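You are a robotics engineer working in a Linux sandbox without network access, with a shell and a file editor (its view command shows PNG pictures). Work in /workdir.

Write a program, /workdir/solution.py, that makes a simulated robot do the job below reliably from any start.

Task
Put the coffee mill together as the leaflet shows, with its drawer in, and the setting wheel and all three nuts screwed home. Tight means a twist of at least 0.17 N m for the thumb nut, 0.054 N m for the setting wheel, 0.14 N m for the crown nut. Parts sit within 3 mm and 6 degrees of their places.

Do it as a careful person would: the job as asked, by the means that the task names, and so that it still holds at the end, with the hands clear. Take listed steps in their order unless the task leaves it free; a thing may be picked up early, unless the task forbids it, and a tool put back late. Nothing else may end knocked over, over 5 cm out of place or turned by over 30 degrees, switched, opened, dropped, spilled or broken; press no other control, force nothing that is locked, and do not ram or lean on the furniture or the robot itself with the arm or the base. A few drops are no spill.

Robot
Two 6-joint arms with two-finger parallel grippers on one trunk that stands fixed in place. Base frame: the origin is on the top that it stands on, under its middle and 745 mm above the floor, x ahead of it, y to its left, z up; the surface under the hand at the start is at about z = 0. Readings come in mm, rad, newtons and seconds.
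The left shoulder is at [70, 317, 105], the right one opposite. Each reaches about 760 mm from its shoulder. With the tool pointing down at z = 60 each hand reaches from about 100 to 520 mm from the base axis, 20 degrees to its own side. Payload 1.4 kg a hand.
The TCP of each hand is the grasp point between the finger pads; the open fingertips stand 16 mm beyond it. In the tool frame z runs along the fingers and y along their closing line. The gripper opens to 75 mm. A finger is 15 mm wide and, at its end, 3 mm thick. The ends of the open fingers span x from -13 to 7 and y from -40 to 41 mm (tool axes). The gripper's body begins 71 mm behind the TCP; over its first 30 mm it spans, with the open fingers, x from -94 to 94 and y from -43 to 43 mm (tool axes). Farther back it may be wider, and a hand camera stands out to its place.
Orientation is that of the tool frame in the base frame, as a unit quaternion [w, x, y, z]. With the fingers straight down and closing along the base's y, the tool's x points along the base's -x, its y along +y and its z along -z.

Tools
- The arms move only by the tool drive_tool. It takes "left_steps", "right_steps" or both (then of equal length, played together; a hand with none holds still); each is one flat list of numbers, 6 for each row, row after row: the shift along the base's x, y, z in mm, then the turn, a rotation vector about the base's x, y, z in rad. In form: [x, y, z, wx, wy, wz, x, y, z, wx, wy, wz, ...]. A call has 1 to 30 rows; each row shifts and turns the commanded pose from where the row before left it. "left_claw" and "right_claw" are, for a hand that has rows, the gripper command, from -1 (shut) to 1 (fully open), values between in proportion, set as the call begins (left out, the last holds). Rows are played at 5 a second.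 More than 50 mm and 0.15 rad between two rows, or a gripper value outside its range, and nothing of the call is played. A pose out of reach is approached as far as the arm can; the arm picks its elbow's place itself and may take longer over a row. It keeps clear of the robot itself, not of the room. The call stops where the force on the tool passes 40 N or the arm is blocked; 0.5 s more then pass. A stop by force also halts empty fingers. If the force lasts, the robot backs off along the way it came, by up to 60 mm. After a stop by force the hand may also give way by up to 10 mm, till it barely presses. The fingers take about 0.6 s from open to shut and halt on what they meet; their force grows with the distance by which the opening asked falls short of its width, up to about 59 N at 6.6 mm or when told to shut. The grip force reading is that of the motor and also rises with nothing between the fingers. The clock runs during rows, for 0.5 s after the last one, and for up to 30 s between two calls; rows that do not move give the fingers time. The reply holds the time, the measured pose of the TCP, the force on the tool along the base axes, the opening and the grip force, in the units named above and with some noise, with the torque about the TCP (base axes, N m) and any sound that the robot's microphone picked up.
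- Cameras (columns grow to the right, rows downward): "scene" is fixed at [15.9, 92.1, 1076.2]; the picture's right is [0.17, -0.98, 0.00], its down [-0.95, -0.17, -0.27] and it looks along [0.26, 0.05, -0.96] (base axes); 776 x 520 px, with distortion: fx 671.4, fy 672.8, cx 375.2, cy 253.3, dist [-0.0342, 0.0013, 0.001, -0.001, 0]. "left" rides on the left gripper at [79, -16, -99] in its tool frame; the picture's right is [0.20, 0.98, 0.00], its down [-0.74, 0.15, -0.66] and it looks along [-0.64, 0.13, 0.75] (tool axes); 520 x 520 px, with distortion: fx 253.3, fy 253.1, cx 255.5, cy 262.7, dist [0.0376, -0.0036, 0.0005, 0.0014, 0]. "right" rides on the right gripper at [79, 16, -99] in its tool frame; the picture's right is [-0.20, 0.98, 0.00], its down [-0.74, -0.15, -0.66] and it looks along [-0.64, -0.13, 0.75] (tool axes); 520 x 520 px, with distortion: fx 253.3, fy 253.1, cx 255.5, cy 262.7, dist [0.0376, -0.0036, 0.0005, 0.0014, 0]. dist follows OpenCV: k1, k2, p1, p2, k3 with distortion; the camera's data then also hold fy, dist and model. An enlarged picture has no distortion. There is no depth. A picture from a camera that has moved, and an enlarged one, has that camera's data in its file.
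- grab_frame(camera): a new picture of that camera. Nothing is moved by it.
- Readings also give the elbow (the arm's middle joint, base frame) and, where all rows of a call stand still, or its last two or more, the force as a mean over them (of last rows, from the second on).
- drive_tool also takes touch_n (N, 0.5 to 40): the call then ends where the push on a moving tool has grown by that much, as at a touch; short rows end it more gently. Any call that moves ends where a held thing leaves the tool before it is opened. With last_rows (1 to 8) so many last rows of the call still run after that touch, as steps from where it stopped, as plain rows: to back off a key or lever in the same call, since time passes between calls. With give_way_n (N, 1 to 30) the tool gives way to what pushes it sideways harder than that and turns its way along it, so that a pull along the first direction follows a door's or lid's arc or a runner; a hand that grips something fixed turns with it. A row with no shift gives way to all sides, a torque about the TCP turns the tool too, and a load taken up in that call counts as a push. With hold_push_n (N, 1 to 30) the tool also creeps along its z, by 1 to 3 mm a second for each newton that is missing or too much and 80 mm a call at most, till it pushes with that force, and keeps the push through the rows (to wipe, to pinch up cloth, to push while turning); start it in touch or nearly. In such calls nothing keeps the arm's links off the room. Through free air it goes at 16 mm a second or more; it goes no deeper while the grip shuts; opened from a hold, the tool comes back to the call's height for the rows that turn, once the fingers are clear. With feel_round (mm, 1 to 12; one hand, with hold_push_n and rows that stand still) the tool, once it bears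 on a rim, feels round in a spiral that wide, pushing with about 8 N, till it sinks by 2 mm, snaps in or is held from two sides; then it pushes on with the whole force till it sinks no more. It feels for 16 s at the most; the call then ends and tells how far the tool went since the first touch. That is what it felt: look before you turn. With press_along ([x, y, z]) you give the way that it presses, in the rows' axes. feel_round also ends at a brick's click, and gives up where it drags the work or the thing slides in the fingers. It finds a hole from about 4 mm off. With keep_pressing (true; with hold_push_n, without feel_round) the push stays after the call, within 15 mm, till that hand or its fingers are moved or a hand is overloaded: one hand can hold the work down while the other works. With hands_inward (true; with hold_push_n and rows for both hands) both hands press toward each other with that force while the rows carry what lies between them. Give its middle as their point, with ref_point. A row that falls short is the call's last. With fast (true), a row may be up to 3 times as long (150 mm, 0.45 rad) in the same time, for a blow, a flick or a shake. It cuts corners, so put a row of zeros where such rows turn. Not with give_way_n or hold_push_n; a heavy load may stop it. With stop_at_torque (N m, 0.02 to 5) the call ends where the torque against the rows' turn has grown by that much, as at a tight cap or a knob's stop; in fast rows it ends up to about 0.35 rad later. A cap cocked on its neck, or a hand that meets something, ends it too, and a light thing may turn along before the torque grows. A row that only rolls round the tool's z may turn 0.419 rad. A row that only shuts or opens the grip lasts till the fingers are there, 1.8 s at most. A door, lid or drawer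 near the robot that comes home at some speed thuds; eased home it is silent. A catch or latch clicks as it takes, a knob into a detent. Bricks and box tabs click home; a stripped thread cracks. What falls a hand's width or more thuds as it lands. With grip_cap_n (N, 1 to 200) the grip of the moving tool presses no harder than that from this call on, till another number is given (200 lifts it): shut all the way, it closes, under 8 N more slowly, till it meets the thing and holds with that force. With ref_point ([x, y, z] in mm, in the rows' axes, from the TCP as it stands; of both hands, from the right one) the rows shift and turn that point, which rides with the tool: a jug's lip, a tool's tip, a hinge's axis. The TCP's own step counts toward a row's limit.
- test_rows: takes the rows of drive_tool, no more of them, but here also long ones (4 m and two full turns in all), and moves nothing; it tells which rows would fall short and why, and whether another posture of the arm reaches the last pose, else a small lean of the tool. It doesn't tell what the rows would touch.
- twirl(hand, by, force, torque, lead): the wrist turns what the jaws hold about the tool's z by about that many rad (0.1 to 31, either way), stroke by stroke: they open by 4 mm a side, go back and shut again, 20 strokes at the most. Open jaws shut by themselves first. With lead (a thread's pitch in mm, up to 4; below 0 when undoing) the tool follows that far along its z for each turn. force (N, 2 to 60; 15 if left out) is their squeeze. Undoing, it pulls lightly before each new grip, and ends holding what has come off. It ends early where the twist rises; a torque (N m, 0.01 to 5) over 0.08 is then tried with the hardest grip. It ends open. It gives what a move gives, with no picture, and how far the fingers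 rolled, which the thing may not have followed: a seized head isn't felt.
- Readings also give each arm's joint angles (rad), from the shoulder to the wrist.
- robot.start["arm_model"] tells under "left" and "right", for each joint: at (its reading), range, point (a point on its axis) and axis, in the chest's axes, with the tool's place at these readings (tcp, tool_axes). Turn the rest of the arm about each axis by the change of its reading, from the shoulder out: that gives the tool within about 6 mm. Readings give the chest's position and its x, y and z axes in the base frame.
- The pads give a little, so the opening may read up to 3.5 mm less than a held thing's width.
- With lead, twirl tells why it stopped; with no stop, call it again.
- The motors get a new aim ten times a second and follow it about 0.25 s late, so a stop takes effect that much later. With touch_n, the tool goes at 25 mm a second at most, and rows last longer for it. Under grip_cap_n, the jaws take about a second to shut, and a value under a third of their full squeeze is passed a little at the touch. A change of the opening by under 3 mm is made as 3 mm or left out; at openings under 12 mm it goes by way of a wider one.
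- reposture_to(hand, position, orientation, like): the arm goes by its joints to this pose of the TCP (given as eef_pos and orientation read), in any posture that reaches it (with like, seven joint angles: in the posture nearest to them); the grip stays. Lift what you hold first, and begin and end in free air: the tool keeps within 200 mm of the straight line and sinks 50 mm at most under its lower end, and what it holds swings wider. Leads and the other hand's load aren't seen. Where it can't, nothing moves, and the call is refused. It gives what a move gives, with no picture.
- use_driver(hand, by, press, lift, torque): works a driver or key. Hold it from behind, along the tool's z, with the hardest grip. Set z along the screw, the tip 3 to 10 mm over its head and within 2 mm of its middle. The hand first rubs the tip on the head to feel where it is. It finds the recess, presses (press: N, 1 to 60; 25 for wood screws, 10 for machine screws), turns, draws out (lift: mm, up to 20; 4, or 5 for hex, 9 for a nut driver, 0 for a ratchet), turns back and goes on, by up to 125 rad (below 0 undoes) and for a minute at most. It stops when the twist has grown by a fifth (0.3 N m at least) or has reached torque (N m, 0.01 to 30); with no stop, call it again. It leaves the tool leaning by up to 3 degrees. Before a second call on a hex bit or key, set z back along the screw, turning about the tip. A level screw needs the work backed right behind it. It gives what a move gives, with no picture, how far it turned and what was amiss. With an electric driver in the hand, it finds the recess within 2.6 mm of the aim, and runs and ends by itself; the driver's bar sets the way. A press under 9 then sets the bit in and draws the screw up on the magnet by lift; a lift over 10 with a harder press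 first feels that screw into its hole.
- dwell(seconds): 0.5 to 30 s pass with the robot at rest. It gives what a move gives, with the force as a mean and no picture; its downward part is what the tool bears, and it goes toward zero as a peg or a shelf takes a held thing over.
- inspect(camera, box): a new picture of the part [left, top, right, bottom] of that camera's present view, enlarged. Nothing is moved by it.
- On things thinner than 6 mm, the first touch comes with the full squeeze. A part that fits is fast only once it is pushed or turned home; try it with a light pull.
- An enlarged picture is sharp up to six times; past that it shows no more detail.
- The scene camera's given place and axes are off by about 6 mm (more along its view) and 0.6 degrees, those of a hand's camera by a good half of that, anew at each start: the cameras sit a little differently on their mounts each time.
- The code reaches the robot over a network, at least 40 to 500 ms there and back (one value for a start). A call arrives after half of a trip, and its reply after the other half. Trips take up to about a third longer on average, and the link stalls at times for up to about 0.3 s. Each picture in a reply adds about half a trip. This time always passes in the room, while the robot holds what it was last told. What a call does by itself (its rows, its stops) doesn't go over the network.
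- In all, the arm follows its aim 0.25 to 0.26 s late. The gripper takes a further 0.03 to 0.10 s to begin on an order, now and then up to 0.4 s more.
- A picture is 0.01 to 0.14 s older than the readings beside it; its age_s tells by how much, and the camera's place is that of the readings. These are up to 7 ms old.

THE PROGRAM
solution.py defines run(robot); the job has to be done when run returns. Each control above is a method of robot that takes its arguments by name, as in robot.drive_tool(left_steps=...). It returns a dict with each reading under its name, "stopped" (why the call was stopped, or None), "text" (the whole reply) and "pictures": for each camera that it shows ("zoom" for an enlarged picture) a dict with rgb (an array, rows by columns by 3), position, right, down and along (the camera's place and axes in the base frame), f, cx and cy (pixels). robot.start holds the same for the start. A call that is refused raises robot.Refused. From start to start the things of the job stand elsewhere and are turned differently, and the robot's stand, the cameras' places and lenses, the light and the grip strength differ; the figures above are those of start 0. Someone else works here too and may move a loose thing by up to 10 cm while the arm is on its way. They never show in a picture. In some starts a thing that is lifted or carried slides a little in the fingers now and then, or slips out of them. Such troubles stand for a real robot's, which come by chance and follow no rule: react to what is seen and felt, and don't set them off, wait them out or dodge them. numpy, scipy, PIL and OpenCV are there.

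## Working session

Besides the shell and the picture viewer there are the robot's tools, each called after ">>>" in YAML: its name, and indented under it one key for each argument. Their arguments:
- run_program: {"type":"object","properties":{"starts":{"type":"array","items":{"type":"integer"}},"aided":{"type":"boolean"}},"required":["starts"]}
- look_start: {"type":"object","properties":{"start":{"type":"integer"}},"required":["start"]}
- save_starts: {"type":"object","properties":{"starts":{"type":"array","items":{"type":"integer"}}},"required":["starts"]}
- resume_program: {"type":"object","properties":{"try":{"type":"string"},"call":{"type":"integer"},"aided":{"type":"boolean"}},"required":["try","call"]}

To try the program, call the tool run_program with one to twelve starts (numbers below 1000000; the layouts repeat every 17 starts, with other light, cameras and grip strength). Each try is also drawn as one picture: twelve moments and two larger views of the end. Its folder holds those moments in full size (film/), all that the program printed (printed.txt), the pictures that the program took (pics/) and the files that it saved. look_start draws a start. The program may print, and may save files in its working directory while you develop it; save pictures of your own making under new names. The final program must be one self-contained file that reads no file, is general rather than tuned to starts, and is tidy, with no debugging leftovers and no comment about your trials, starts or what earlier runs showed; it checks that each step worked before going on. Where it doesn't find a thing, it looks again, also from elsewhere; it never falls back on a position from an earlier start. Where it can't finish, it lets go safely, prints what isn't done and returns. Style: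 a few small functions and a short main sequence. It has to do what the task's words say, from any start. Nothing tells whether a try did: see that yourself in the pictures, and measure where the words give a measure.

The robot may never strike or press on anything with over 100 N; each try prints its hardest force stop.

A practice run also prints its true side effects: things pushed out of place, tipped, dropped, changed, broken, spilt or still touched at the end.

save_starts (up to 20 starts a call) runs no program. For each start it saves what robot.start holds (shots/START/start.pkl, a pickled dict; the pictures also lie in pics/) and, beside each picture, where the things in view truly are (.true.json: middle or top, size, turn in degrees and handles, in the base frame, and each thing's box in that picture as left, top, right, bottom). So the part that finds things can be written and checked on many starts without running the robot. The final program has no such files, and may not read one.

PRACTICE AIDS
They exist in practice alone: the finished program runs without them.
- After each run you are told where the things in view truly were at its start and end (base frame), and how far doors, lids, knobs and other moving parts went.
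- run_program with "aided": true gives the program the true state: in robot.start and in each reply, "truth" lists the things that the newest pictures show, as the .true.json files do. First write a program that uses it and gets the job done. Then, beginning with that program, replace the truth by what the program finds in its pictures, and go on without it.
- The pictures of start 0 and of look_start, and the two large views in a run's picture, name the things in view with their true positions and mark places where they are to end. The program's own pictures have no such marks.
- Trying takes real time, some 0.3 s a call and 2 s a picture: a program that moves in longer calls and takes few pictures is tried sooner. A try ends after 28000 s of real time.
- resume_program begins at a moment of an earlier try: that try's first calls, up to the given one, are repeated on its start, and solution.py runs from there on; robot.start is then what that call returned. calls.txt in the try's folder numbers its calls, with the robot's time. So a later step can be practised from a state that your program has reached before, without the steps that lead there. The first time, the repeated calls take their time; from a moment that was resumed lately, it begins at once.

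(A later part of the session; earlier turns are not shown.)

>>> run_program:
  starts: [136,137,138,139,140,141,142,143,144,145,146,147]
  aided: true

```text
start 136: the program ran to its end; ended at 1414 s after 722 calls; force stops 2, the hardest at 40 N; side effects: none; picture: runs/051_start136/film.png
truly, at the start (base frame, mm): mill box middle [335.0, 201.0, 69.0], turned -58.0 degrees; grounds drawer middle [273.0, 498.0, 29.0], turned -83.0 degrees; burr seat middle [297.0, 366.0, 21.0], turned 7.0 degrees; burr ring middle [420.0, 451.0, 18.0], turned -83.0 degrees; burr spindle middle [435.0, 376.0, 64.0], turned -83.0 degrees; bean hopper middle [447.0, -203.0, 24.0], turned -90.0 degrees; brass pillar middle [412.0, 553.0, 33.0], turned -83.0 degrees; brass pillar middle [418.0, 507.0, 33.0], turned -83.0 degrees; bearing bridge middle [416.0, -113.0, 19.0], turned 0.0 degrees; thrust washer middle [281.0, -114.0, 18.0], turned -90.0 degrees; mill crank middle [355.0, -50.0, 34.0], turned 0.0 degrees; thumb nut middle [267.0, -174.0, 14.0], turned -90.0 degrees; thumb nut middle [267.0, -229.0, 14.0], turned -90.0 degrees; setting wheel middle [332.0, -168.0, 13.0], turned -90.0 degrees; crown nut middle [332.0, -228.0, 17.0], turned -90.0 degrees; crank board middle [367.0, -138.0, 8.0], turned -90.0 degrees
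truly, at the end (base frame, mm): mill box middle [230.0, 90.0, 69.0], turned -91.0 degrees; grounds drawer middle [216.0, 89.0, 31.0], turned -91.0 degrees; burr seat middle [239.0, 90.0, 67.0], turned -91.0 degrees; burr ring middle [239.0, 89.0, 77.0], turned -175.0 degrees; burr spindle middle [239.0, 90.0, 111.0], turned -149.0 degrees; bean hopper middle [239.0, 90.0, 100.0], turned -97.0 degrees; brass pillar middle [301.0, 437.0, 15.0], turned -61.0 degrees; brass pillar middle [239.0, 140.0, 92.0], turned -158.0 degrees; bearing bridge middle [416.0, -113.0, 19.0], turned 0.0 degrees; thrust washer middle [281.0, -114.0, 18.0], turned -90.0 degrees; mill crank middle [355.0, -50.0, 34.0], turned 0.0 degrees; thumb nut middle [267.0, -174.0, 14.0], turned -90.0 degrees; thumb nut middle [267.0, -229.0, 14.0], turned -90.0 degrees; setting wheel middle [332.0, -168.0, 13.0], turned -90.0 degrees; crown nut middle [332.0, -228.0, 17.0], turned -90.0 degrees; burr board middle [345.0, 445.0, 11.0], turned -83.0 degrees
Trouble with the hopper: the hopper doesn't go down.
Trouble with the hopper: the hopper doesn't sit right.
Trouble with the hopper: the left hand was stopped: stopped in row 7 (left hand): the force on the tool passed its limit at 40 N (the readings are from after the stop); the commanded pose is now the measured one.
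Trouble with the second pillar: the mill isn't where it was.
Trouble with the second pillar: the second pillar has slipped.
Trouble with the second pillar: the second pillar isn't where it was.
Trouble with the second pillar: the second pillar isn't where it was.
Trouble with the second pillar: the second pillar isn't where it was.
Trouble with the second pillar: the second pillar isn't where it was.
Trouble with the second pillar: there is no room to put down the second pillar.
Stopped: the second pillar couldn't be put on. Not done: second pillar, bridge, first thumb nut, second thumb nut, thrust washer, setting wheel, crank, crown nut.

start 137: the program ran to its end; ended at 6006 s after 1517 calls; force stops 0; side effects: cm drawer on the floor; picture: runs/051_start137/film.png
truly, at the start (base frame, mm): mill box middle [395.0, -87.0, 69.0], turned -66.0 degrees; grounds drawer middle [296.0, 275.0, 29.0], turned -94.0 degrees; burr seat middle [294.0, 141.0, 21.0], turned -4.0 degrees; burr ring middle [431.0, 200.0, 18.0], turned -94.0 degrees; burr spindle middle [431.0, 124.0, 64.0], turned -94.0 degrees; bean hopper middle [425.0, -420.0, 24.0], turned -91.0 degrees; brass pillar middle [443.0, 302.0, 33.0], turned -94.0 degrees; brass pillar middle [440.0, 256.0, 33.0], turned -94.0 degrees; bearing bridge middle [398.0, -330.0, 19.0], turned -1.0 degrees; thrust washer middle [263.0, -326.0, 18.0], turned -91.0 degrees; mill crank middle [338.0, -265.0, 34.0], turned -1.0 degrees; thumb nut middle [246.0, -386.0, 14.0], turned -91.0 degrees; setting wheel middle [311.0, -383.0, 13.0], turned -91.0 degrees; crown nut middle [310.0, -442.0, 17.0], turned -91.0 degrees; crank board middle [347.0, -353.0, 8.0], turned -91.0 degrees; burr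 board middle [356.0, 209.0, 11.0], turned -94.0 degrees
truly, at the end (base frame, mm): mill box middle [341.0, -64.0, 69.0], turned -113.0 degrees; grounds drawer middle [72.0, 1183.0, -724.0], turned -93.0 degrees; burr seat middle [294.0, 141.0, 21.0], turned -4.0 degrees; burr ring middle [431.0, 200.0, 18.0], turned -94.0 degrees; burr spindle middle [431.0, 124.0, 64.0], turned -94.0 degrees; bean hopper middle [425.0, -420.0, 24.0], turned -91.0 degrees; brass pillar middle [443.0, 302.0, 33.0], turned -94.0 degrees; brass pillar middle [440.0, 256.0, 33.0], turned -94.0 degrees; bearing bridge middle [398.0, -330.0, 19.0], turned -1.0 degrees; thrust washer middle [263.0, -326.0, 18.0], turned -91.0 degrees; mill crank middle [338.0, -265.0, 34.0], turned -1.0 degrees; thumb nut middle [246.0, -386.0, 14.0], turned -91.0 degrees; thumb nut middle [245.0, -441.0, 14.0], turned -91.0 degrees; setting wheel middle [311.0, -383.0, 13.0], turned -91.0 degrees; crown nut middle [310.0, -442.0, 17.0], turned -91.0 degrees; crank board middle [347.0, -353.0, 8.0], turned -91.0 degrees
Trouble with the drawer: the drawer isn't where it was.
Trouble with the drawer: the drawer can't be found.
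Trouble with the drawer: the drawer can't be found.
Trouble with the drawer: the drawer can't be found.
Trouble with the drawer: the drawer can't be found.
Trouble with the drawer: the drawer can't be found.
Trouble with the drawer: the drawer can't be found.
Stopped: the drawer couldn't be put on. Not done: drawer, burr seat, burr ring, spindle, hopper, first pillar, second pillar, bridge, first thumb nut, second thumb nut, thrust washer, setting wheel, crank, crown nut.

start 138: the program ran to its end; ended at 1743 s after 1122 calls; force stops 0; side effects: none; picture: runs/051_start138/film.png
truly, at the start (base frame, mm): mill box middle [290.0, 180.0, 69.0], turned -93.0 degrees; grounds drawer middle [255.0, 519.0, 29.0], turned -85.0 degrees; burr seat middle [274.0, 386.0, 21.0], turned 5.0 degrees; burr ring middle [400.0, 466.0, 18.0], turned -85.0 degrees; burr spindle middle [413.0, 391.0, 64.0], turned -85.0 degrees; bean hopper middle [443.0, -175.0, 24.0], turned -88.0 degrees; brass pillar middle [396.0, 568.0, 33.0], turned -85.0 degrees; brass pillar middle [400.0, 523.0, 33.0], turned -85.0 degrees; bearing bridge middle [410.0, -86.0, 19.0], turned 2.0 degrees; thrust washer middle [275.0, -90.0, 18.0], turned -88.0 degrees; mill crank middle [347.0, -25.0, 34.0], turned 2.0 degrees; thumb nut middle [262.0, -151.0, 14.0], turned -88.0 degrees; thumb nut middle [264.0, -206.0, 14.0], turned -88.0 degrees; setting wheel middle [327.0, -144.0, 13.0], turned -88.0 degrees; crown nut middle [329.0, -204.0, 17.0], turned -88.0 degrees; burr board middle [325.0, 463.0, 11.0], turned -85.0 degrees
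truly, at the end (base frame, mm): mill box middle [254.0, 104.0, 69.0], turned -82.0 degrees; grounds drawer middle [240.0, 101.0, 31.0], turned -82.0 degrees; burr seat middle [263.0, 105.0, 66.0], turned -82.0 degrees; burr ring middle [263.0, 105.0, 77.0], turned -172.0 degrees; burr spindle middle [263.0, 104.0, 111.0], turned -172.0 degrees; bean hopper middle [263.0, 104.0, 97.0], turned -82.0 degrees; brass pillar middle [269.0, 56.0, 92.0], turned 176.0 degrees; brass pillar middle [255.0, 154.0, 92.0], turned -154.0 degrees; bearing bridge middle [262.0, 104.0, 120.0], turned -82.0 degrees; mill crank middle [266.0, 85.0, 161.0], turned -82.0 degrees; thumb nut middle [255.0, 154.0, 129.0], turned -28.0 degrees; thumb nut middle [270.0, 55.0, 129.0], turned -46.0 degrees; setting wheel middle [263.0, 104.0, 133.0], turned -53.0 degrees; crown nut middle [263.0, 104.0, 160.0], turned 5.0 degrees; burr board middle [325.0, 463.0, 11.0], turned -85.0 degrees
Trouble with the drawer: the drawer doesn't sit right.

start 139: the program ran to its end; ended at 1448 s after 843 calls; force stops 0; side effects: cm hopper is still touched; picture: runs/051_start139/film.png
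truly, at the start (base frame, mm): mill box middle [380.0, 196.0, 69.0], turned -71.0 degrees; grounds drawer middle [288.0, 544.0, 29.0], turned -96.0 degrees; burr seat middle [279.0, 410.0, 21.0], turned -6.0 degrees; burr ring middle [419.0, 463.0, 18.0], turned -96.0 degrees; burr spindle middle [415.0, 387.0, 64.0], turned -96.0 degrees; bean hopper middle [429.0, -186.0, 24.0], turned -94.0 degrees; brass pillar middle [435.0, 563.0, 33.0], turned -96.0 degrees; brass pillar middle [430.0, 518.0, 33.0], turned -96.0 degrees; bearing bridge middle [405.0, -94.0, 19.0], turned -4.0 degrees; thrust washer middle [271.0, -84.0, 18.0], turned -94.0 degrees; mill crank middle [349.0, -27.0, 34.0], turned -4.0 degrees; thumb nut middle [251.0, -143.0, 14.0], turned -94.0 degrees; thumb nut middle [247.0, -198.0, 14.0], turned -94.0 degrees; setting wheel middle [317.0, -143.0, 13.0], turned -94.0 degrees; crown nut middle [312.0, -203.0, 17.0], turned -94.0 degrees; crank board middle [354.0, -116.0, 8.0], turned -94.0 degrees
truly, at the end (base frame, mm): mill box middle [248.0, 106.0, 69.0], turned -81.0 degrees; grounds drawer middle [234.0, 103.0, 31.0], turned -81.0 degrees; burr seat middle [256.0, 108.0, 67.0], turned -81.0 degrees; burr ring middle [256.0, 108.0, 79.0], turned -180.0 degrees; burr spindle middle [256.0, 108.0, 111.0], turned -170.0 degrees; bean hopper middle [50.0, 537.0, 167.0], turned 65.0 degrees; brass pillar middle [435.0, 563.0, 33.0], turned -97.0 degrees; brass pillar middle [430.0, 518.0, 33.0], turned -97.0 degrees; bearing bridge middle [405.0, -94.0, 19.0], turned -4.0 degrees; thrust washer middle [271.0, -84.0, 18.0], turned -94.0 degrees; mill crank middle [349.0, -27.0, 34.0], turned -4.0 degrees; thumb nut middle [251.0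, -143.0, 14.0], turned -94.0 degrees; thumb nut middle [247.0, -198.0, 14.0], turned -94.0 degrees; setting wheel middle [317.0, -143.0, 13.0], turned -94.0 degrees; crown nut middle [312.0, -203.0, 17.0], turned -94.0 degrees; burr board middle [345.0, 475.0, 11.0], turned -97.0 degrees
Trouble with the hopper: the hopper doesn't sit right.
Trouble with the hopper: the hopper isn't on the mill.
Trouble with the hopper: the hopper can't be found.
Trouble with the hopper: the hopper can't be found.
Trouble with the hopper: the hopper can't be found.
Trouble with the hopper: the hopper can't be found.
Trouble with the hopper: the hopper can't be found.
Stopped: the hopper couldn't be put on. Not done: hopper, first pillar, second pillar, bridge, first thumb nut, second thumb nut, thrust washer, setting wheel, crank, crown nut.

start 140: the program ran to its end; ended at 2189 s after 1219 calls; force stops 0; side effects: none; picture: runs/051_start140/film.png
truly, at the start (base frame, mm): mill box middle [380.0, 207.0, 69.0], turned -60.0 degrees; grounds drawer middle [283.0, 537.0, 29.0], turned -92.0 degrees; burr seat middle [285.0, 403.0, 21.0], turned -2.0 degrees; burr ring middle [420.0, 467.0, 18.0], turned -92.0 degrees; burr spindle middle [423.0, 391.0, 64.0], turned -92.0 degrees; bean hopper middle [428.0, -171.0, 24.0], turned -89.0 degrees; brass pillar middle [429.0, 569.0, 33.0], turned -92.0 degrees; brass pillar middle [427.0, 523.0, 33.0], turned -92.0 degrees; bearing bridge middle [395.0, -82.0, 19.0], turned 1.0 degrees; thrust washer middle [260.0, -85.0, 18.0], turned -89.0 degrees; mill crank middle [333.0, -21.0, 34.0], turned 1.0 degrees; thumb nut middle [247.0, -146.0, 14.0], turned -89.0 degrees; thumb nut middle [248.0, -201.0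, 14.0], turned -89.0 degrees; setting wheel middle [312.0, -139.0, 13.0], turned -89.0 degrees; crown nut middle [313.0, -199.0, 17.0], turned -89.0 degrees; crank board middle [346.0, -108.0, 8.0], turned -89.0 degrees
truly, at the end (base frame, mm): mill box middle [247.0, 107.0, 69.0], turned -80.0 degrees; grounds drawer middle [232.0, 104.0, 31.0], turned -80.0 degrees; burr seat middle [255.0, 108.0, 66.0], turned -79.0 degrees; burr ring middle [255.0, 108.0, 77.0], turned -175.0 degrees; burr spindle middle [255.0, 108.0, 111.0], turned -170.0 degrees; bean hopper middle [255.0, 108.0, 97.0], turned -84.0 degrees; brass pillar middle [247.0, 158.0, 92.0], turned -156.0 degrees; brass pillar middle [264.0, 60.0, 92.0], turned -165.0 degrees; bearing bridge middle [255.0, 108.0, 120.0], turned -80.0 degrees; mill crank middle [258.0, 89.0, 161.0], turned -80.0 degrees; thumb nut middle [247.0, 158.0, 129.0], turned -39.0 degrees; thumb nut middle [264.0, 59.0, 129.0], turned -45.0 degrees; setting wheel middle [255.0, 108.0, 133.0], turned -43.0 degrees; crown nut middle [255.0, 108.0, 160.0], turned -75.0 degrees; burr board middle [345.0, 473.0, 11.0], turned -92.0 degrees
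Trouble with the burr seat: the right hand was stopped: stopped in row 1 (left hand): the held thing left the tool; the commanded pose is now the measured one.
Trouble with the burr ring: the left hand was stopped: stopped in row 4 (left hand): the held thing left the tool; the commanded pose is now the measured one.
Trouble with the hopper: the right hand doesn't reach.
Trouble with the hopper: the right hand doesn't reach.

start 141: the program ran to its end; ended at 1354 s after 753 calls; force stops 0; side effects: cm hopper is still touched; picture: runs/051_start141/film.png
truly, at the start (base frame, mm): mill box middle [322.0, 195.0, 69.0], turned -96.0 degrees; grounds drawer middle [285.0, 524.0, 29.0], turned -89.0 degrees; burr seat middle [294.0, 390.0, 21.0], turned 1.0 degrees; burr ring middle [426.0, 461.0, 18.0], turned -89.0 degrees; burr spindle middle [432.0, 385.0, 64.0], turned -89.0 degrees; bean hopper middle [446.0, -169.0, 24.0], turned -90.0 degrees; brass pillar middle [428.0, 563.0, 33.0], turned -89.0 degrees; brass pillar middle [429.0, 517.0, 33.0], turned -89.0 degrees; bearing bridge middle [415.0, -79.0, 19.0], turned 0.0 degrees; thrust washer middle [280.0, -80.0, 18.0], turned -90.0 degrees; mill crank middle [354.0, -16.0, 34.0], turned 0.0 degrees; thumb nut middle [266.0, -140.0, 14.0], turned -90.0 degrees; thumb nut middle [266.0, -195.0, 14.0], turned -90.0 degrees; setting wheel middle [331.0, -134.0, 13.0], turned -90.0 degrees; crown nut middle [331.0, -194.0, 17.0], turned -90.0 degrees; crank board middle [365.0, -104.0, 8.0], turned -90.0 degrees
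truly, at the end (base frame, mm): mill box middle [255.0, 110.0, 69.0], turned -80.0 degrees; grounds drawer middle [241.0, 107.0, 31.0], turned -80.0 degrees; burr seat middle [263.0, 112.0, 67.0], turned -80.0 degrees; burr ring middle [263.0, 111.0, 77.0], turned -170.0 degrees; burr spindle middle [263.0, 112.0, 111.0], turned -157.0 degrees; bean hopper middle [55.0, -537.0, 161.0], turned 142.0 degrees; brass pillar middle [428.0, 563.0, 33.0], turned -89.0 degrees; brass pillar middle [429.0, 517.0, 33.0], turned -89.0 degrees; bearing bridge middle [415.0, -79.0, 19.0], turned 0.0 degrees; thrust washer middle [280.0, -80.0, 18.0], turned -90.0 degrees; mill crank middle [354.0, -16.0, 34.0], turned 0.0 degrees; thumb nut middle [266.0, -140.0, 14.0], turned -90.0 degrees; thumb nut middle [266.0, -195.0, 14.0], turned -90.0 degrees; setting wheel middle [331.0, -134.0, 13.0], turned -90.0 degrees; crown nut middle [331.0, -194.0, 17.0], turned -90.0 degrees; burr board middle [350.0, 463.0, 11.0], turned -89.0 degrees
Trouble with the hopper: the right hand doesn't reach.
Trouble with the hopper: the right hand doesn't reach.
Trouble with the hopper: the hopper can't be found.
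Trouble with the hopper: the hopper can't be found.
Trouble with the hopper: the hopper can't be found.
Trouble with the hopper: the hopper can't be found.
Trouble with the hopper: the hopper can't be found.
Stopped: the hopper couldn't be put on. Not done: hopper, first pillar, second pillar, bridge, first thumb nut, second thumb nut, thrust washer, setting wheel, crank, crown nut.

start 142: the program ran to its end; ended at 2073 s after 1178 calls; force stops 0; side effects: none; picture: runs/051_start142/film.png
truly, at the start (base frame, mm): mill box middle [377.0, 183.0, 69.0], turned -96.0 degrees; grounds drawer middle [283.0, 522.0, 29.0], turned -94.0 degrees; burr seat middle [280.0, 388.0, 21.0], turned -4.0 degrees; burr ring middle [418.0, 446.0, 18.0], turned -94.0 degrees; burr spindle middle [417.0, 370.0, 64.0], turned -94.0 degrees; bean hopper middle [421.0, -191.0, 24.0], turned -88.0 degrees; brass pillar middle [430.0, 548.0, 33.0], turned -94.0 degrees; brass pillar middle [427.0, 502.0, 33.0], turned -94.0 degrees; bearing bridge middle [389.0, -102.0, 19.0], turned 2.0 degrees; thrust washer middle [254.0, -106.0, 18.0], turned -88.0 degrees; mill crank middle [326.0, -41.0, 34.0], turned 2.0 degrees; thumb nut middle [241.0, -166.0, 14.0], turned -88.0 degrees; thumb nut middle [242.0, -221.0, 14.0], turned -88.0 degrees; setting wheel middle [305.0, -159.0, 13.0], turned -88.0 degrees; crown nut middle [307.0, -219.0, 17.0], turned -88.0 degrees; crank board middle [340.0, -128.0, 8.0], turned -88.0 degrees
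truly, at the end (base frame, mm): mill box middle [233.0, 89.0, 69.0], turned -92.0 degrees; grounds drawer middle [218.0, 89.0, 31.0], turned -92.0 degrees; burr seat middle [242.0, 89.0, 66.0], turned -92.0 degrees; burr ring middle [243.0, 89.0, 77.0], turned 178.0 degrees; burr spindle middle [242.0, 89.0, 111.0], turned 178.0 degrees; bean hopper middle [242.0, 89.0, 97.0], turned -93.0 degrees; brass pillar middle [240.0, 39.0, 92.0], turned 173.0 degrees; brass pillar middle [243.0, 139.0, 92.0], turned -166.0 degrees; bearing bridge middle [242.0, 88.0, 120.0], turned -92.0 degrees; mill crank middle [241.0, 69.0, 161.0], turned -92.0 degrees; thumb nut middle [244.0, 138.0, 129.0], turned -38.0 degrees; thumb nut middle [240.0, 38.0, 129.0], turned -52.0 degrees; setting wheel middle [242.0, 89.0, 133.0], turned -74.0 degrees; crown nut middle [242.0, 89.0, 160.0], turned -19.0 degrees; burr board middle [343.0, 456.0, 11.0], turned -94.0 degrees
Trouble with the drawer: the left hand was stopped: stopped in row 22 (left hand): the held thing left the tool; the commanded pose is now the measured one.
Trouble with the drawer: the left hand was stopped: stopped in row 6 (left hand): the held thing left the tool; the commanded pose is now the measured one.

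start 143: the program ran to its end; ended at 2194 s after 1133 calls; force stops 0; side effects: none; picture: runs/051_start143/film.png
truly, at the start (base frame, mm): mill box middle [377.0, 193.0, 69.0], turned -107.0 degrees; grounds drawer middle [294.0, 518.0, 29.0], turned -95.0 degrees; burr seat middle [290.0, 384.0, 21.0], turned -5.0 degrees; burr ring middle [428.0, 442.0, 18.0], turned -95.0 degrees; burr spindle middle [427.0, 365.0, 64.0], turned -95.0 degrees; bean hopper middle [425.0, -161.0, 24.0], turned -89.0 degrees; brass pillar middle [441.0, 543.0, 33.0], turned -95.0 degrees; brass pillar middle [437.0, 497.0, 33.0], turned -95.0 degrees; bearing bridge middle [393.0, -72.0, 19.0], turned 1.0 degrees; thrust washer middle [258.0, -76.0, 18.0], turned -89.0 degrees; mill crank middle [330.0, -11.0, 34.0], turned 1.0 degrees; thumb nut middle [245.0, -136.0, 14.0], turned -89.0 degrees; thumb nut middle [246.0, -191.0, 14.0], turned -89.0 degrees; setting wheel middle [309.0, -129.0, 13.0], turned -89.0 degrees; crown nut middle [311.0, -189.0, 17.0], turned -89.0 degrees; crank board middle [344.0, -98.0, 8.0], turned -89.0 degrees
truly, at the end (base frame, mm): mill box middle [267.0, 114.0, 69.0], turned -82.0 degrees; grounds drawer middle [252.0, 112.0, 31.0], turned -82.0 degrees; burr seat middle [275.0, 116.0, 66.0], turned -82.0 degrees; burr ring middle [275.0, 116.0, 77.0], turned -172.0 degrees; burr spindle middle [276.0, 115.0, 111.0], turned -173.0 degrees; bean hopper middle [275.0, 117.0, 97.0], turned -81.0 degrees; brass pillar middle [283.0, 66.0, 92.0], turned 169.0 degrees; brass pillar middle [269.0, 165.0, 92.0], turned -145.0 degrees; bearing bridge middle [276.0, 116.0, 120.0], turned -82.0 degrees; mill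 crank middle [279.0, 96.0, 161.0], turned -82.0 degrees; thumb nut middle [283.0, 66.0, 129.0], turned -49.0 degrees; thumb nut middle [269.0, 165.0, 129.0], turned -24.0 degrees; setting wheel middle [276.0, 115.0, 133.0], turned -64.0 degrees; crown nut middle [276.0, 115.0, 160.0], turned -128.0 degrees; burr board middle [353.0, 452.0, 11.0], turned -95.0 degrees
Trouble with the drawer: the left hand was stopped: stopped in row 8 (left hand): the held thing left the tool; the commanded pose is now the measured one.

start 144: the program ran to its end; ended at 2724 s after 1952 calls; force stops 0; side effects: none; picture: runs/051_start144/film.png
truly, at the start (base frame, mm): mill box middle [301.0, 203.0, 69.0], turned -72.0 degrees; grounds drawer middle [264.0, 511.0, 29.0], turned -86.0 degrees; burr seat middle [279.0, 378.0, 21.0], turned 4.0 degrees; burr ring middle [407.0, 454.0, 18.0], turned -86.0 degrees; burr spindle middle [417.0, 378.0, 64.0], turned -86.0 degrees; bean hopper middle [435.0, -170.0, 24.0], turned -90.0 degrees; brass pillar middle [406.0, 556.0, 33.0], turned -86.0 degrees; brass pillar middle [409.0, 510.0, 33.0], turned -86.0 degrees; bearing bridge middle [405.0, -80.0, 19.0], turned 0.0 degrees; thrust washer middle [270.0, -80.0, 18.0], turned -90.0 degrees; mill crank middle [344.0, -17.0, 34.0], turned 0.0 degrees; thumb nut middle [255.0, -140.0, 14.0], turned -90.0 degrees; thumb nut middle [255.0, -195.0, 14.0], turned -90.0 degrees; setting wheel middle [320.0, -135.0, 13.0], turned -90.0 degrees; crown nut middle [320.0, -195.0, 17.0], turned -90.0 degrees; crank board middle [355.0, -105.0, 8.0], turned -90.0 degrees
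truly, at the end (base frame, mm): mill box middle [212.0, 102.0, 69.0], turned -89.0 degrees; grounds drawer middle [198.0, 102.0, 31.0], turned -89.0 degrees; burr seat middle [220.0, 102.0, 66.0], turned -89.0 degrees; burr ring middle [221.0, 103.0, 77.0], turned -179.0 degrees; burr spindle middle [220.0, 103.0, 111.0], turned -179.0 degrees; bean hopper middle [221.0, 103.0, 97.0], turned -88.0 degrees; brass pillar middle [221.0, 52.0, 92.0], turned -176.0 degrees; brass pillar middle [220.0, 151.0, 92.0], turned -156.0 degrees; bearing bridge middle [220.0, 102.0, 120.0], turned -89.0 degrees; mill crank middle [221.0, 83.0, 161.0], turned -89.0 degrees; thumb nut middle [220.0, 152.0, 129.0], turned -39.0 degrees; thumb nut middle [221.0, 52.0, 129.0], turned -51.0 degrees; setting wheel middle [220.0, 103.0, 133.0], turned -76.0 degrees; crown nut middle [56.0, -12.0, 9.0], turned -176.0 degrees; burr board middle [332.0, 453.0, 11.0], turned -86.0 degrees
Trouble with the thrust washer: the fingers missed the thrust washer.
Trouble with the crank: the left hand was stopped: stopped in row 5 (left hand): the held thing left the tool; the commanded pose is now the measured one.
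Trouble with the crown nut: the right hand was stopped: stopped in row 17 (right hand): the held thing left the tool; the commanded pose is now the measured one.
Trouble with the crown nut: the left hand was stopped: stopped in row 7 (left hand): the held thing left the tool; the commanded pose is now the measured one.
Trouble with the crown nut: the crown nut can't be found.
Trouble with the crown nut: there is no room to put down the crown nut.
Trouble with the crown nut: there is no room to put down the crown nut.
Trouble with the crown nut: the crown nut can't be found.
Trouble with the crown nut: the crown nut can't be found.
Stopped: the crown nut couldn't be put on. Not done: crown nut.

start 145: the program ran to its end; ended at 1894 s after 1194 calls; force stops 0; side effects: none; picture: runs/051_start145/film.png
truly, at the start (base frame, mm): mill box middle [298.0, 214.0, 69.0], turned -80.0 degrees; grounds drawer middle [275.0, 508.0, 29.0], turned -87.0 degrees; burr seat middle [288.0, 375.0, 21.0], turned 3.0 degrees; burr ring middle [417.0, 449.0, 18.0], turned -87.0 degrees; burr spindle middle [426.0, 374.0, 64.0], turned -87.0 degrees; bean hopper middle [424.0, -169.0, 24.0], turned -89.0 degrees; brass pillar middle [417.0, 551.0, 33.0], turned -87.0 degrees; brass pillar middle [419.0, 506.0, 33.0], turned -87.0 degrees; bearing bridge middle [392.0, -79.0, 19.0], turned 1.0 degrees; thrust washer middle [257.0, -81.0, 18.0], turned -89.0 degrees; mill crank middle [330.0, -17.0, 34.0], turned 1.0 degrees; thumb nut middle [243.0, -142.0, 14.0], turned -89.0 degrees; thumb nut middle [244.0, -197.0, 14.0], turned -89.0 degrees; setting wheel middle [308.0, -136.0, 13.0], turned -89.0 degrees; crown nut middle [309.0, -196.0, 17.0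], turned -89.0 degrees; crank board middle [343.0, -105.0, 8.0], turned -89.0 degrees
truly, at the end (base frame, mm): mill box middle [217.0, 106.0, 69.0], turned -91.0 degrees; grounds drawer middle [202.0, 105.0, 31.0], turned -91.0 degrees; burr seat middle [225.0, 106.0, 66.0], turned -91.0 degrees; burr ring middle [225.0, 106.0, 77.0], turned 179.0 degrees; burr spindle middle [226.0, 106.0, 111.0], turned -178.0 degrees; bean hopper middle [225.0, 106.0, 97.0], turned -95.0 degrees; brass pillar middle [225.0, 56.0, 92.0], turned 174.0 degrees; brass pillar middle [226.0, 155.0, 92.0], turned -163.0 degrees; bearing bridge middle [226.0, 106.0, 120.0], turned -91.0 degrees; mill crank middle [226.0, 87.0, 161.0], turned -91.0 degrees; thumb nut middle [225.0, 56.0, 129.0], turned -51.0 degrees; thumb nut middle [226.0, 156.0, 129.0], turned -28.0 degrees; setting wheel middle [226.0, 106.0, 133.0], turned -73.0 degrees; crown nut middle [226.0, 106.0, 160.0], turned -123.0 degrees; burr board middle [342.0, 450.0, 11.0], turned -87.0 degrees
Trouble with the thrust washer: the left hand doesn't reach.
Trouble with the thrust washer: the thrust washer has slipped.

start 146: the program ran to its end; ended at 2367 s after 1366 calls; force stops 0; side effects: none; picture: runs/051_start146/film.png
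truly, at the start (base frame, mm): mill box middle [219.0, 204.0, 69.0], turned -73.0 degrees; grounds drawer middle [189.0, 539.0, 29.0], turned -93.0 degrees; burr seat middle [188.0, 404.0, 21.0], turned -3.0 degrees; burr ring middle [324.0, 465.0, 18.0], turned -93.0 degrees; burr spindle middle [325.0, 389.0, 64.0], turned -93.0 degrees; bean hopper middle [335.0, -199.0, 24.0], turned -88.0 degrees; brass pillar middle [335.0, 566.0, 33.0], turned -93.0 degrees; brass pillar middle [332.0, 521.0, 33.0], turned -93.0 degrees; bearing bridge middle [302.0, -110.0, 19.0], turned 2.0 degrees; thrust washer middle [167.0, -114.0, 18.0], turned -88.0 degrees; mill crank middle [239.0, -49.0, 34.0], turned 2.0 degrees; thumb nut middle [154.0, -175.0, 14.0], turned -88.0 degrees; thumb nut middle [156.0, -230.0, 14.0], turned -88.0 degrees; setting wheel middle [219.0, -167.0, 13.0], turned -88.0 degrees; crown nut middle [221.0, -227.0, 17.0], turned -88.0 degrees; burr board middle [250.0, 473.0, 11.0], turned -93.0 degrees
truly, at the end (base frame, mm): mill box middle [238.0, 93.0, 69.0], turned -92.0 degrees; grounds drawer middle [223.0, 93.0, 31.0], turned -92.0 degrees; burr seat middle [246.0, 93.0, 66.0], turned -92.0 degrees; burr ring middle [246.0, 93.0, 77.0], turned 178.0 degrees; burr spindle middle [246.0, 92.0, 111.0], turned 176.0 degrees; bean hopper middle [246.0, 93.0, 97.0], turned -92.0 degrees; brass pillar middle [244.0, 43.0, 92.0], turned 164.0 degrees; brass pillar middle [248.0, 143.0, 92.0], turned -175.0 degrees; bearing bridge middle [247.0, 93.0, 120.0], turned -92.0 degrees; mill crank middle [246.0, 72.0, 161.0], turned -91.0 degrees; thumb nut middle [248.0, 143.0, 129.0], turned -41.0 degrees; thumb nut middle [245.0, 43.0, 129.0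], turned -49.0 degrees; setting wheel middle [246.0, 92.0, 133.0], turned -61.0 degrees; crown nut middle [246.0, 92.0, 160.0], turned -121.0 degrees; burr board middle [249.0, 473.0, 11.0], turned -93.0 degrees
Trouble with the drawer: the drawer isn't seen between the fingers.
Trouble with the drawer: the drawer has slipped.
Trouble with the thrust washer: the fingers missed the thrust washer.
Trouble with the thrust washer: the fingers missed the thrust washer.
Trouble with the thrust washer: the fingers missed the thrust washer.
Trouble with the thrust washer: the fingers missed the thrust washer.
Trouble with the thrust washer: the fingers missed the thrust washer.
Trouble with the thrust washer: the fingers missed the thrust washer.

start 147: the program ran to its end; ended at 6542 s after 1536 calls; force stops 0; side effects: cm drawer on the floor; picture: runs/051_start147/film.png
truly, at the start (base frame, mm): mill box middle [317.0, -96.0, 69.0], turned -89.0 degrees; grounds drawer middle [244.0, 302.0, 29.0], turned -97.0 degrees; burr seat middle [233.0, 168.0, 21.0], turned -7.0 degrees; burr ring middle [374.0, 219.0, 18.0], turned -97.0 degrees; burr spindle middle [369.0, 143.0, 64.0], turned -97.0 degrees; bean hopper middle [389.0, -404.0, 24.0], turned -90.0 degrees; brass pillar middle [391.0, 320.0, 33.0], turned -97.0 degrees; brass pillar middle [386.0, 274.0, 33.0], turned -97.0 degrees; bearing bridge middle [359.0, -314.0, 19.0], turned 0.0 degrees; thrust washer middle [224.0, -314.0, 18.0], turned -90.0 degrees; mill crank middle [298.0, -251.0, 34.0], turned 0.0 degrees; thumb nut middle [209.0, -374.0, 14.0], turned -90.0 degrees; setting wheel middle [274.0, -369.0, 13.0], turned -90.0 degrees; crown nut middle [274.0, -429.0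, 17.0], turned -90.0 degrees; crank board middle [309.0, -339.0, 8.0], turned -90.0 degrees; burr board middle [300.0, 233.0, 11.0], turned -97.0 degrees
truly, at the end (base frame, mm): mill box middle [308.0, -88.0, 69.0], turned -119.0 degrees; grounds drawer middle [45.0, 822.0, -724.0], turned 87.0 degrees; burr seat middle [233.0, 168.0, 21.0], turned -7.0 degrees; burr ring middle [374.0, 219.0, 18.0], turned -97.0 degrees; burr spindle middle [369.0, 143.0, 64.0], turned -97.0 degrees; bean hopper middle [389.0, -404.0, 24.0], turned -90.0 degrees; brass pillar middle [391.0, 320.0, 33.0], turned -97.0 degrees; brass pillar middle [386.0, 274.0, 33.0], turned -97.0 degrees; bearing bridge middle [359.0, -314.0, 19.0], turned 0.0 degrees; thrust washer middle [224.0, -314.0, 18.0], turned -90.0 degrees; mill crank middle [298.0, -251.0, 34.0], turned 0.0 degrees; thumb nut middle [209.0, -374.0, 14.0], turned -90.0 degrees; thumb nut middle [209.0, -429.0, 14.0], turned -90.0 degrees; setting wheel middle [274.0, -369.0, 13.0], turned -90.0 degrees; crown nut middle [274.0, -429.0, 17.0], turned -90.0 degrees; crank board middle [309.0, -339.0, 8.0], turned -90.0 degrees
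Trouble with the drawer: the drawer isn't where it was.
Trouble with the drawer: the drawer can't be found.
Trouble with the drawer: the drawer can't be found.
Trouble with the drawer: the drawer can't be found.
Trouble with the drawer: the drawer can't be found.
Trouble with the drawer: the drawer can't be found.
Trouble with the drawer: the drawer can't be found.
Stopped: the drawer couldn't be put on. Not done: drawer, burr seat, burr ring, spindle, hopper, first pillar, second pillar, bridge, first thumb nut, second thumb nut, thrust washer, setting wheel, crank, crown nut.
```

```bash
cd /workdir; for s in 137 147; do echo "=== $s"; grep -v "  found\|saved" runs/051_start$s/out.txt | cut -c1-260 | head -22; done
```

```text
=== 137
[3 t=13]   leaflet 3 [[[771.0, 142.0], [521.0, 146.0], [514.0, -277.0], [764.0, -281.0]]]
[84 t=188]   NOT found second pillar [75, 76]
[97 t=258] cal [2 2 2 1 3 2 3 2 2 1 1 3 1 2 3 6 2 1 2 1] cpu 91
[97 t=258] == drawer cpu 91
[105 t=272]   took left 3.3 r 256 spin 10 hold [ 0.  1. -2. -1. -0.  0.]
[113 t=287]    >> drive_tool None heard: thud
[122 t=306]    MOVED mill box [395. -88.  69.] [359. -70.  69.] -105.0 0
[123 t=307]    MOVED mill box [359. -70.  69.] [351. -67.  69.] -107.0 0
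[124 t=308]    MOVED mill box [351. -67.  69.] [342. -63.  69.] -111.0 0
[129 t=313]   box right (335.0,-75.0,0.0 yaw -120.0 tilt 0.0) (352.6,-73.6,1.0 yaw -114.5 tilt 0.0)
[132 t=316] TROUBLE the drawer isn't where it was ['attach', 'slide_in', 'take', 'grasp', 'approach', 'sight'] [([72.0, 1183.0, -724.0], -93.0, 0, [-745.0, -704.0])]
[143 t=338]   NOT found drawer [139]
[149 t=356]   NOT found drawer [145]
[155 t=378]   NOT found drawer [151]
[163 t=401]   NOT found drawer [159]
[169 t=433]   NOT found drawer [165]
[174 t=433]   NOT found drawer [170]
[180 t=479]   NOT found drawer [176]
[185 t=479]   NOT found drawer [181]
[191 t=528]   NOT found drawer [187]
[196 t=528]   NOT found drawer [192]
[202 t=569]   NOT found drawer [198]
=== 147
[3 t=13]   leaflet 3 [[[713.0, 149.0], [463.0, 149.0], [463.0, -272.0], [713.0, -272.0]]]
[92 t=203] cal [3 2 2 2 3 3 2 4 3 1 2 4 5 2 1 5 2 1 3 2 3 2 2 1 2 1] cpu 85
[92 t=203] == drawer cpu 85
[100 t=280]   took left 3.2 r 202 spin 3 hold [ 0.  0. -1. -0.  0.  0.]
[111 t=299]    >> drive_tool None heard: thud, thud
[120 t=321]    MOVED mill box [317. -97.  69.] [310. -84.  69.] -115.0 0
[127 t=328]   box right (320.0,-90.0,0.0 yaw -120.0 tilt 0.0) (326.6,-87.9,1.4 yaw -117.0 tilt 0.0)
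[143 t=355]   box right (320.0,-90.0,0.0 yaw -120.0 tilt 0.0) (325.8,-92.1,2.4 yaw -119.5 tilt 0.0)
[146 t=359] TROUBLE the drawer isn't where it was ['attach', 'slide_in', 'take', 'grasp', 'approach', 'sight'] [([45.0, 822.0, -724.0], 87.0, 0, [-745.0, -704.0])]
[157 t=382]   NOT found drawer [153]
[163 t=401]   NOT found drawer [159]
[169 t=418]   NOT found drawer [165]
[177 t=443]   NOT found drawer [173]
[183 t=479]   NOT found drawer [179]
[188 t=479]   NOT found drawer [184]
[194 t=527]   NOT found drawer [190]
[199 t=527]   NOT found drawer [195]
[205 t=577]   NOT found drawer [201]
[210 t=577]   NOT found drawer [206]
[216 t=622]   NOT found drawer [212]
[221 t=622]   NOT found drawer [217]
[227 t=670]   NOT found drawer [223]
```

```bash
cd /workdir && cat dev/calls.py; python3 dev/calls.py 051_start137 104 116 | cut -c1-220; python3 dev/calls.py 051_start147 99 114 | cut -c1-220; python3 dev/calls.py 048_start120 104 135 | cut -c1-220
```

```text
import sys,json,glob,numpy as np
run,a,b=sys.argv[1],int(sys.argv[2]),int(sys.argv[3])
for l in open(glob.glob(f'/workdir/runs/{run}*')[0]+'/log.jsonl'):
    l=json.loads(l)
    if a<=l['n']<=b and 'time' in l['r']:
        r=l['r']; k=l['args']; hs=[h for h in ('left','right') if h+'_steps' in k or k.get('hand')==h] or ['left']
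        for h in hs:
            rows=np.array(k.get(h+'_steps',[0]*6)).reshape(-1,6); s=rows.sum(0)
            print(l['n'],f"t{r['time']:.0f}",h[0],len(rows),s[:3].round(1),np.degrees(s[3:]).round(0),{x:round(y,2) for x,y in k.items() if 'steps' not in x and not isinstance(y,(list,str))} or '','p',r[h+'_eef_pos'],'F',r[h+'_force'],'T',r[h+'_wrist_torque'],'w',r[h+'_grip_width'],r[h+'_grip_force'],(r['stopped'] or '')[:40])
104 t272 l 2 [-0.4  0.2 30.1] [-0. -0.  0.]  p [302.5, 239.9, 59.5] F [-1.5, 1.4, -1.8] T [-0.04, -0.05, 0.05] w 3.3 52.0 
106 t277 l 21 [-53.3 306.5  -8.4] [ 1. -0. 65.]  p [253.6, 546.7, 60.8] F [-0.2, -0.3, 0.2] T [0.01, 0.01, -0.01] w 3.3 52.2 
108 t279 l 3 [ -4.1  -0.3 -16.9] [-0.  1.  0.]  p [248.4, 545.3, 42.1] F [0.2, -0.8, 0.0] T [-0.05, 0.01, 0.03] w 3.3 52.0 
109 t280 l 3 [0.8 0.8 1.2] [ 0. -0.  0.]  p [249.7, 547.1, 44.0] F [0.3, 0.1, 1.1] T [-0.02, 0.01, 0.04] w 3.3 51.8 
110 t281 l 3 [ -0.1  -0.4 -15.2] [-0.  0.  0.]  p [247.7, 546.6, 29.8] F [-0.2, 0.8, 3.0] T [-0.06, 0.05, 0.02] w 3.3 52.2 
111 t282 l 1 [0. 0. 0.] [0. 0. 0.] {'left_claw': -0.63} p [248.2, 550.4, 28.5] F [0.4, 0.3, 1.6] T [-0.03, -0.01, 0.05] w 14.4 0.6 
112 t283 l 3 [-0.2 -0.7 50.1] [ 0.  0. -0.]  p [244.9, 545.6, 69.7] F [0.5, 0.3, -1.0] T [0.1, -0.01, 0.06] w 14.4 0.0 
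113 t287 l 10 [  17.1 -127.   102.2] [  7.  -9. -31.] {'left_claw': 1.0} p [264.9, 418.5, 178.1] F [0.8, 0.0, 0.9] T [0.01, -0.02, 0.03] w 74.7 0.0 
114 t292 r 20 [ 92.2 216.2 -28.8] [ 6.  3. 85.] {'right_claw': -0.68} p [402.2, -80.5, 161.6] F [-2.0, -1.0, -0.9] T [-0.03, -0.02, -0.09] w 11.5 0.0 
116 t293 r 3 [ 0.2 -3.1 -7.3] [-1.  2.  0.]  p [401.9, -83.6, 156.4] F [1.1, 0.6, 1.6] T [-0.03, -0.03, -0.04] w 11.5 0.2 
99 t280 l 2 [ 0.4  0.3 30. ] [-0.  0.  0.]  p [248.3, 267.4, 60.5] F [-1.5, -0.6, -2.4] T [-0.01, -0.02, 0.05] w 3.2 49.9 
101 t285 l 20 [ -3.5 274.2 -15.4] [ 1.  1. 68.]  p [248.2, 541.8, 53.6] F [0.8, -1.3, -0.2] T [0.0, -0.01, 0.02] w 3.2 49.5 
103 t287 l 3 [ -3.3  -0.4 -15.5] [-1.  1.  1.]  p [243.7, 540.8, 36.4] F [-1.4, -2.5, -0.5] T [-0.06, 0.0, 0.06] w 3.2 50.1 
104 t289 l 3 [0.9 0.4 1.2] [ 0. -0. -0.]  p [245.3, 542.7, 38.1] F [1.0, -0.1, -0.2] T [-0.03, 0.01, 0.02] w 3.2 50.5 
105 t290 l 3 [-0.2 -0.7 -0. ] [-0.  0. -0.]  p [245.1, 542.1, 38.7] F [1.4, 0.5, 1.0] T [0.0, -0.01, 0.01] w 3.2 50.3 
106 t292 l 3 [ -0.4  -0.9 -15.6] [-0.  0. -0.]  p [244.0, 540.0, 29.2] F [0.5, 0.7, 7.0] T [-0.13, 0.03, 0.0] w 3.2 49.2 
107 t292 l 1 [ 0.8  1.2 -5.1] [ 0. -0.  0.]  p [243.6, 540.1, 29.1] F [0.8, 0.6, 10.9] T [-0.23, 0.16, 0.01] w 3.2 49.9 
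108 t294 l 1 [ 1.2  1.1 -5. ] [-0.  0.  0.]  p [243.6, 540.7, 27.9] F [-0.3, -1.2, 11.9] T [-0.2, 0.14, 0.02] w 3.2 50.1 
109 t295 l 1 [ 1.1  0.5 -3.8] [-0.  0.  0.]  p [245.6, 542.8, 24.6] F [-0.7, -1.0, 10.8] T [-0.29, 0.12, -0.02] w 3.2 49.7 
110 t297 l 1 [0. 0. 0.] [0. 0. 0.] {'left_claw': -0.63} p [247.3, 547.5, 7.9] F [-1.3, -0.9, 0.9] T [-0.06, -0.02, -0.06] w 12.0 0.0 
111 t299 l 3 [ 0.6  0.6 50. ] [ 0.  0. -0.]  p [245.4, 543.7, 49.9] F [-0.1, 0.2, -0.9] T [0.05, 0.04, -0.04] w 14.0 0.1 
112 t302 l 10 [  14.1 -125.5  116.8] [  7.  -9. -30.] {'left_claw': 1.0} p [261.1, 417.5, 172.1] F [1.6, -1.0, 0.9] T [0.05, -0.01, 0.05] w 75.2 0.0 
113 t306 r 14 [ 96.2 225.3 -35. ] [ 3.  9. 10.] {'right_claw': -0.68} p [330.6, -101.8, 159.4] F [2.9, 2.9, 1.2] T [-0.04, 0.03, -0.04] w 12.0 0.0 
109 t244 l 8 [  16.     3.8 -115.7] [ 2.  5. 14.] {'left_claw': -0.47} p [303.7, 239.5, 86.1] F [1.2, -0.9, 1.7] T [0.06, 0.03, -0.01] w 20.3 0.0 
111 t246 l 3 [  1.9  -0.3 -13.1] [-0.  0.  0.]  p [306.5, 239.1, 73.5] F [-0.1, 0.0, 0.6] T [0.04, -0.03, 0.02] w 20.3 0.2 
113 t248 l 6 [ -1.6  -0.3 -35.7] [-0.  0. -0.]  p [305.5, 238.6, 37.4] F [0.7, -1.2, 1.6] T [0.06, 0.04, 0.03] w 20.3 0.0 
114 t249 l 1 [0. 0. 0.] [0. 0. 0.] {'left_claw': -1.0} p [305.3, 238.6, 36.9] F [0.2, -0.5, 2.1] T [0.11, -0.02, 0.04] w 3.3 51.8 
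115 t250 l 2 [ 0.4  0.2 30. ] [-0.  0.  0.]  p [303.8, 239.4, 59.0] F [-0.2, -0.8, -1.8] T [0.02, -0.02, 0.03] w 3.3 52.3 
117 t254 l 14 [ 39.2 190.6  -8.3] [ 0. -0. 35.]  p [347.9, 425.6, 61.2] F [0.3, 1.0, 0.7] T [-0.05, -0.01, -0.01] w 3.3 52.2 
119 t256 l 3 [ -5.    4.3 -17.7] [-0.  2.  0.]  p [341.8, 430.4, 41.1] F [-2.1, -1.2, -0.5] T [0.01, 0.01, 0.0] w 3.3 52.2 
120 t257 l 3 [ 0.8 -0.4  1.7] [ 0. -0.  0.]  p [343.8, 430.9, 44.4] F [0.6, -0.1, 1.2] T [-0.04, 0.02, 0.01] w 3.3 52.0 
121 t258 l 3 [-0.4 -0.5 -0.4] [-0.  0.  0.]  p [342.8, 430.8, 44.9] F [1.6, -0.8, 1.1] T [0.0, 0.05, 0.04] w 3.3 52.2 
122 t259 l 3 [ -0.1  -0.9 -16.4] [-0. -0.  0.]  p [341.4, 431.5, 29.9] F [1.3, -0.8, 5.8] T [0.11, -0.22, -0.01] w 3.3 51.9 
123 t260 l 1 [ 1.3 -1.6 -0.4] [ 0. -0. -0.]  p [341.4, 431.0, 29.4] F [0.7, 0.3, 5.0] T [0.1, -0.13, 0.02] w 3.3 52.6 
124 t261 l 1 [0. 0. 0.] [0. 0. 0.] {'left_claw': -0.63} p [342.1, 430.7, 28.4] F [-0.2, 0.6, 1.5] T [0.01, 0.04, 0.03] w 14.3 0.1 
125 t263 l 3 [ 0.6  0.2 50. ] [ 0.  0. -0.]  p [341.6, 429.8, 67.3] F [0.5, 0.2, -1.3] T [0.05, 0.0, 0.02] w 14.3 0.1 
126 t266 l 9 [-76.   -7.4 105.9] [  6. -10.  -0.] {'left_claw': 1.0} p [267.0, 421.5, 179.0] F [0.9, -0.5, 2.3] T [0.02, 0.06, 0.03] w 75.0 0.1 
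127 t270 r 15 [129.7 255.6 -36.5] [ 2.  3. 35.] {'right_claw': -0.68} p [402.7, -82.3, 160.8] F [1.6, 0.7, 0.2] T [-0.01, 0.03, 0.03] w 12.0 0.0 
129 t271 r 3 [ 0.3 -1.1 -6.7] [-1.  3. -0.]  p [403.4, -83.0, 154.2] F [3.4, 1.7, 1.9] T [-0.01, 0.02, -0.03] w 12.0 0.0 
131 t274 r 9 [ -1.4   0.2 -85.5] [-5.  7.  0.]  p [402.2, -82.3, 72.4] F [3.5, 1.4, 1.6] T [-0.01, 0.01, -0.02] w 12.0 0.0 
132 t275 r 1 [-0.2 -0.5 -3.6] [-0.  0. -0.]  p [403.0, -82.8, 70.6] F [1.4, -0.1, 1.6] T [0.04, 0.02, 0.02] w 12.0 0.0 
133 t276 r 1 [-1.   0.1 -1.8] [-1.  0. -0.]  p [400.7, -83.4, 69.3] F [-2.2, -2.2, -1.0] T [-0.01, 0.01, -0.04] w 12.0 0.1 
134 t282 r 1 [0. 0. 0.] [0. 0. 0.] {'right_claw': 0.01} p [400.7, -83.2, 69.4] F [-3.0, -2.3, 0.9] T [0.08, -0.03, 0.02] w 28.7 0.0 
135 t284 r 8 [-67.3  12.4  -0.4] [ -1.   2. -53.]  p [355.6, -72.1, 75.6] F [5.8, 0.4, 6.0] T [-0.35, 0.07, 0.33] w 29.5 0.1 
```

```bash
cd /workdir && python3 - <<'E'
import cv2,glob,numpy as np
g=[]
for s in (1,11,13,0,10,14):
    f=sorted(glob.glob(f'shots/{s}/pics/*scene.png'))[0]; im=cv2.imread(f); cv2.putText(im,str(s),(5,25),0,1,(255,255,255),2); g.append(cv2.resize(im,None,fx=.7,fy=.7,interpolation=cv2.INTER_AREA))
cv2.imwrite('v/out.png',np.vstack([np.hstack(g[:3]),np.hstack(g[3:])]))
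E
```

```text
(no output)
```

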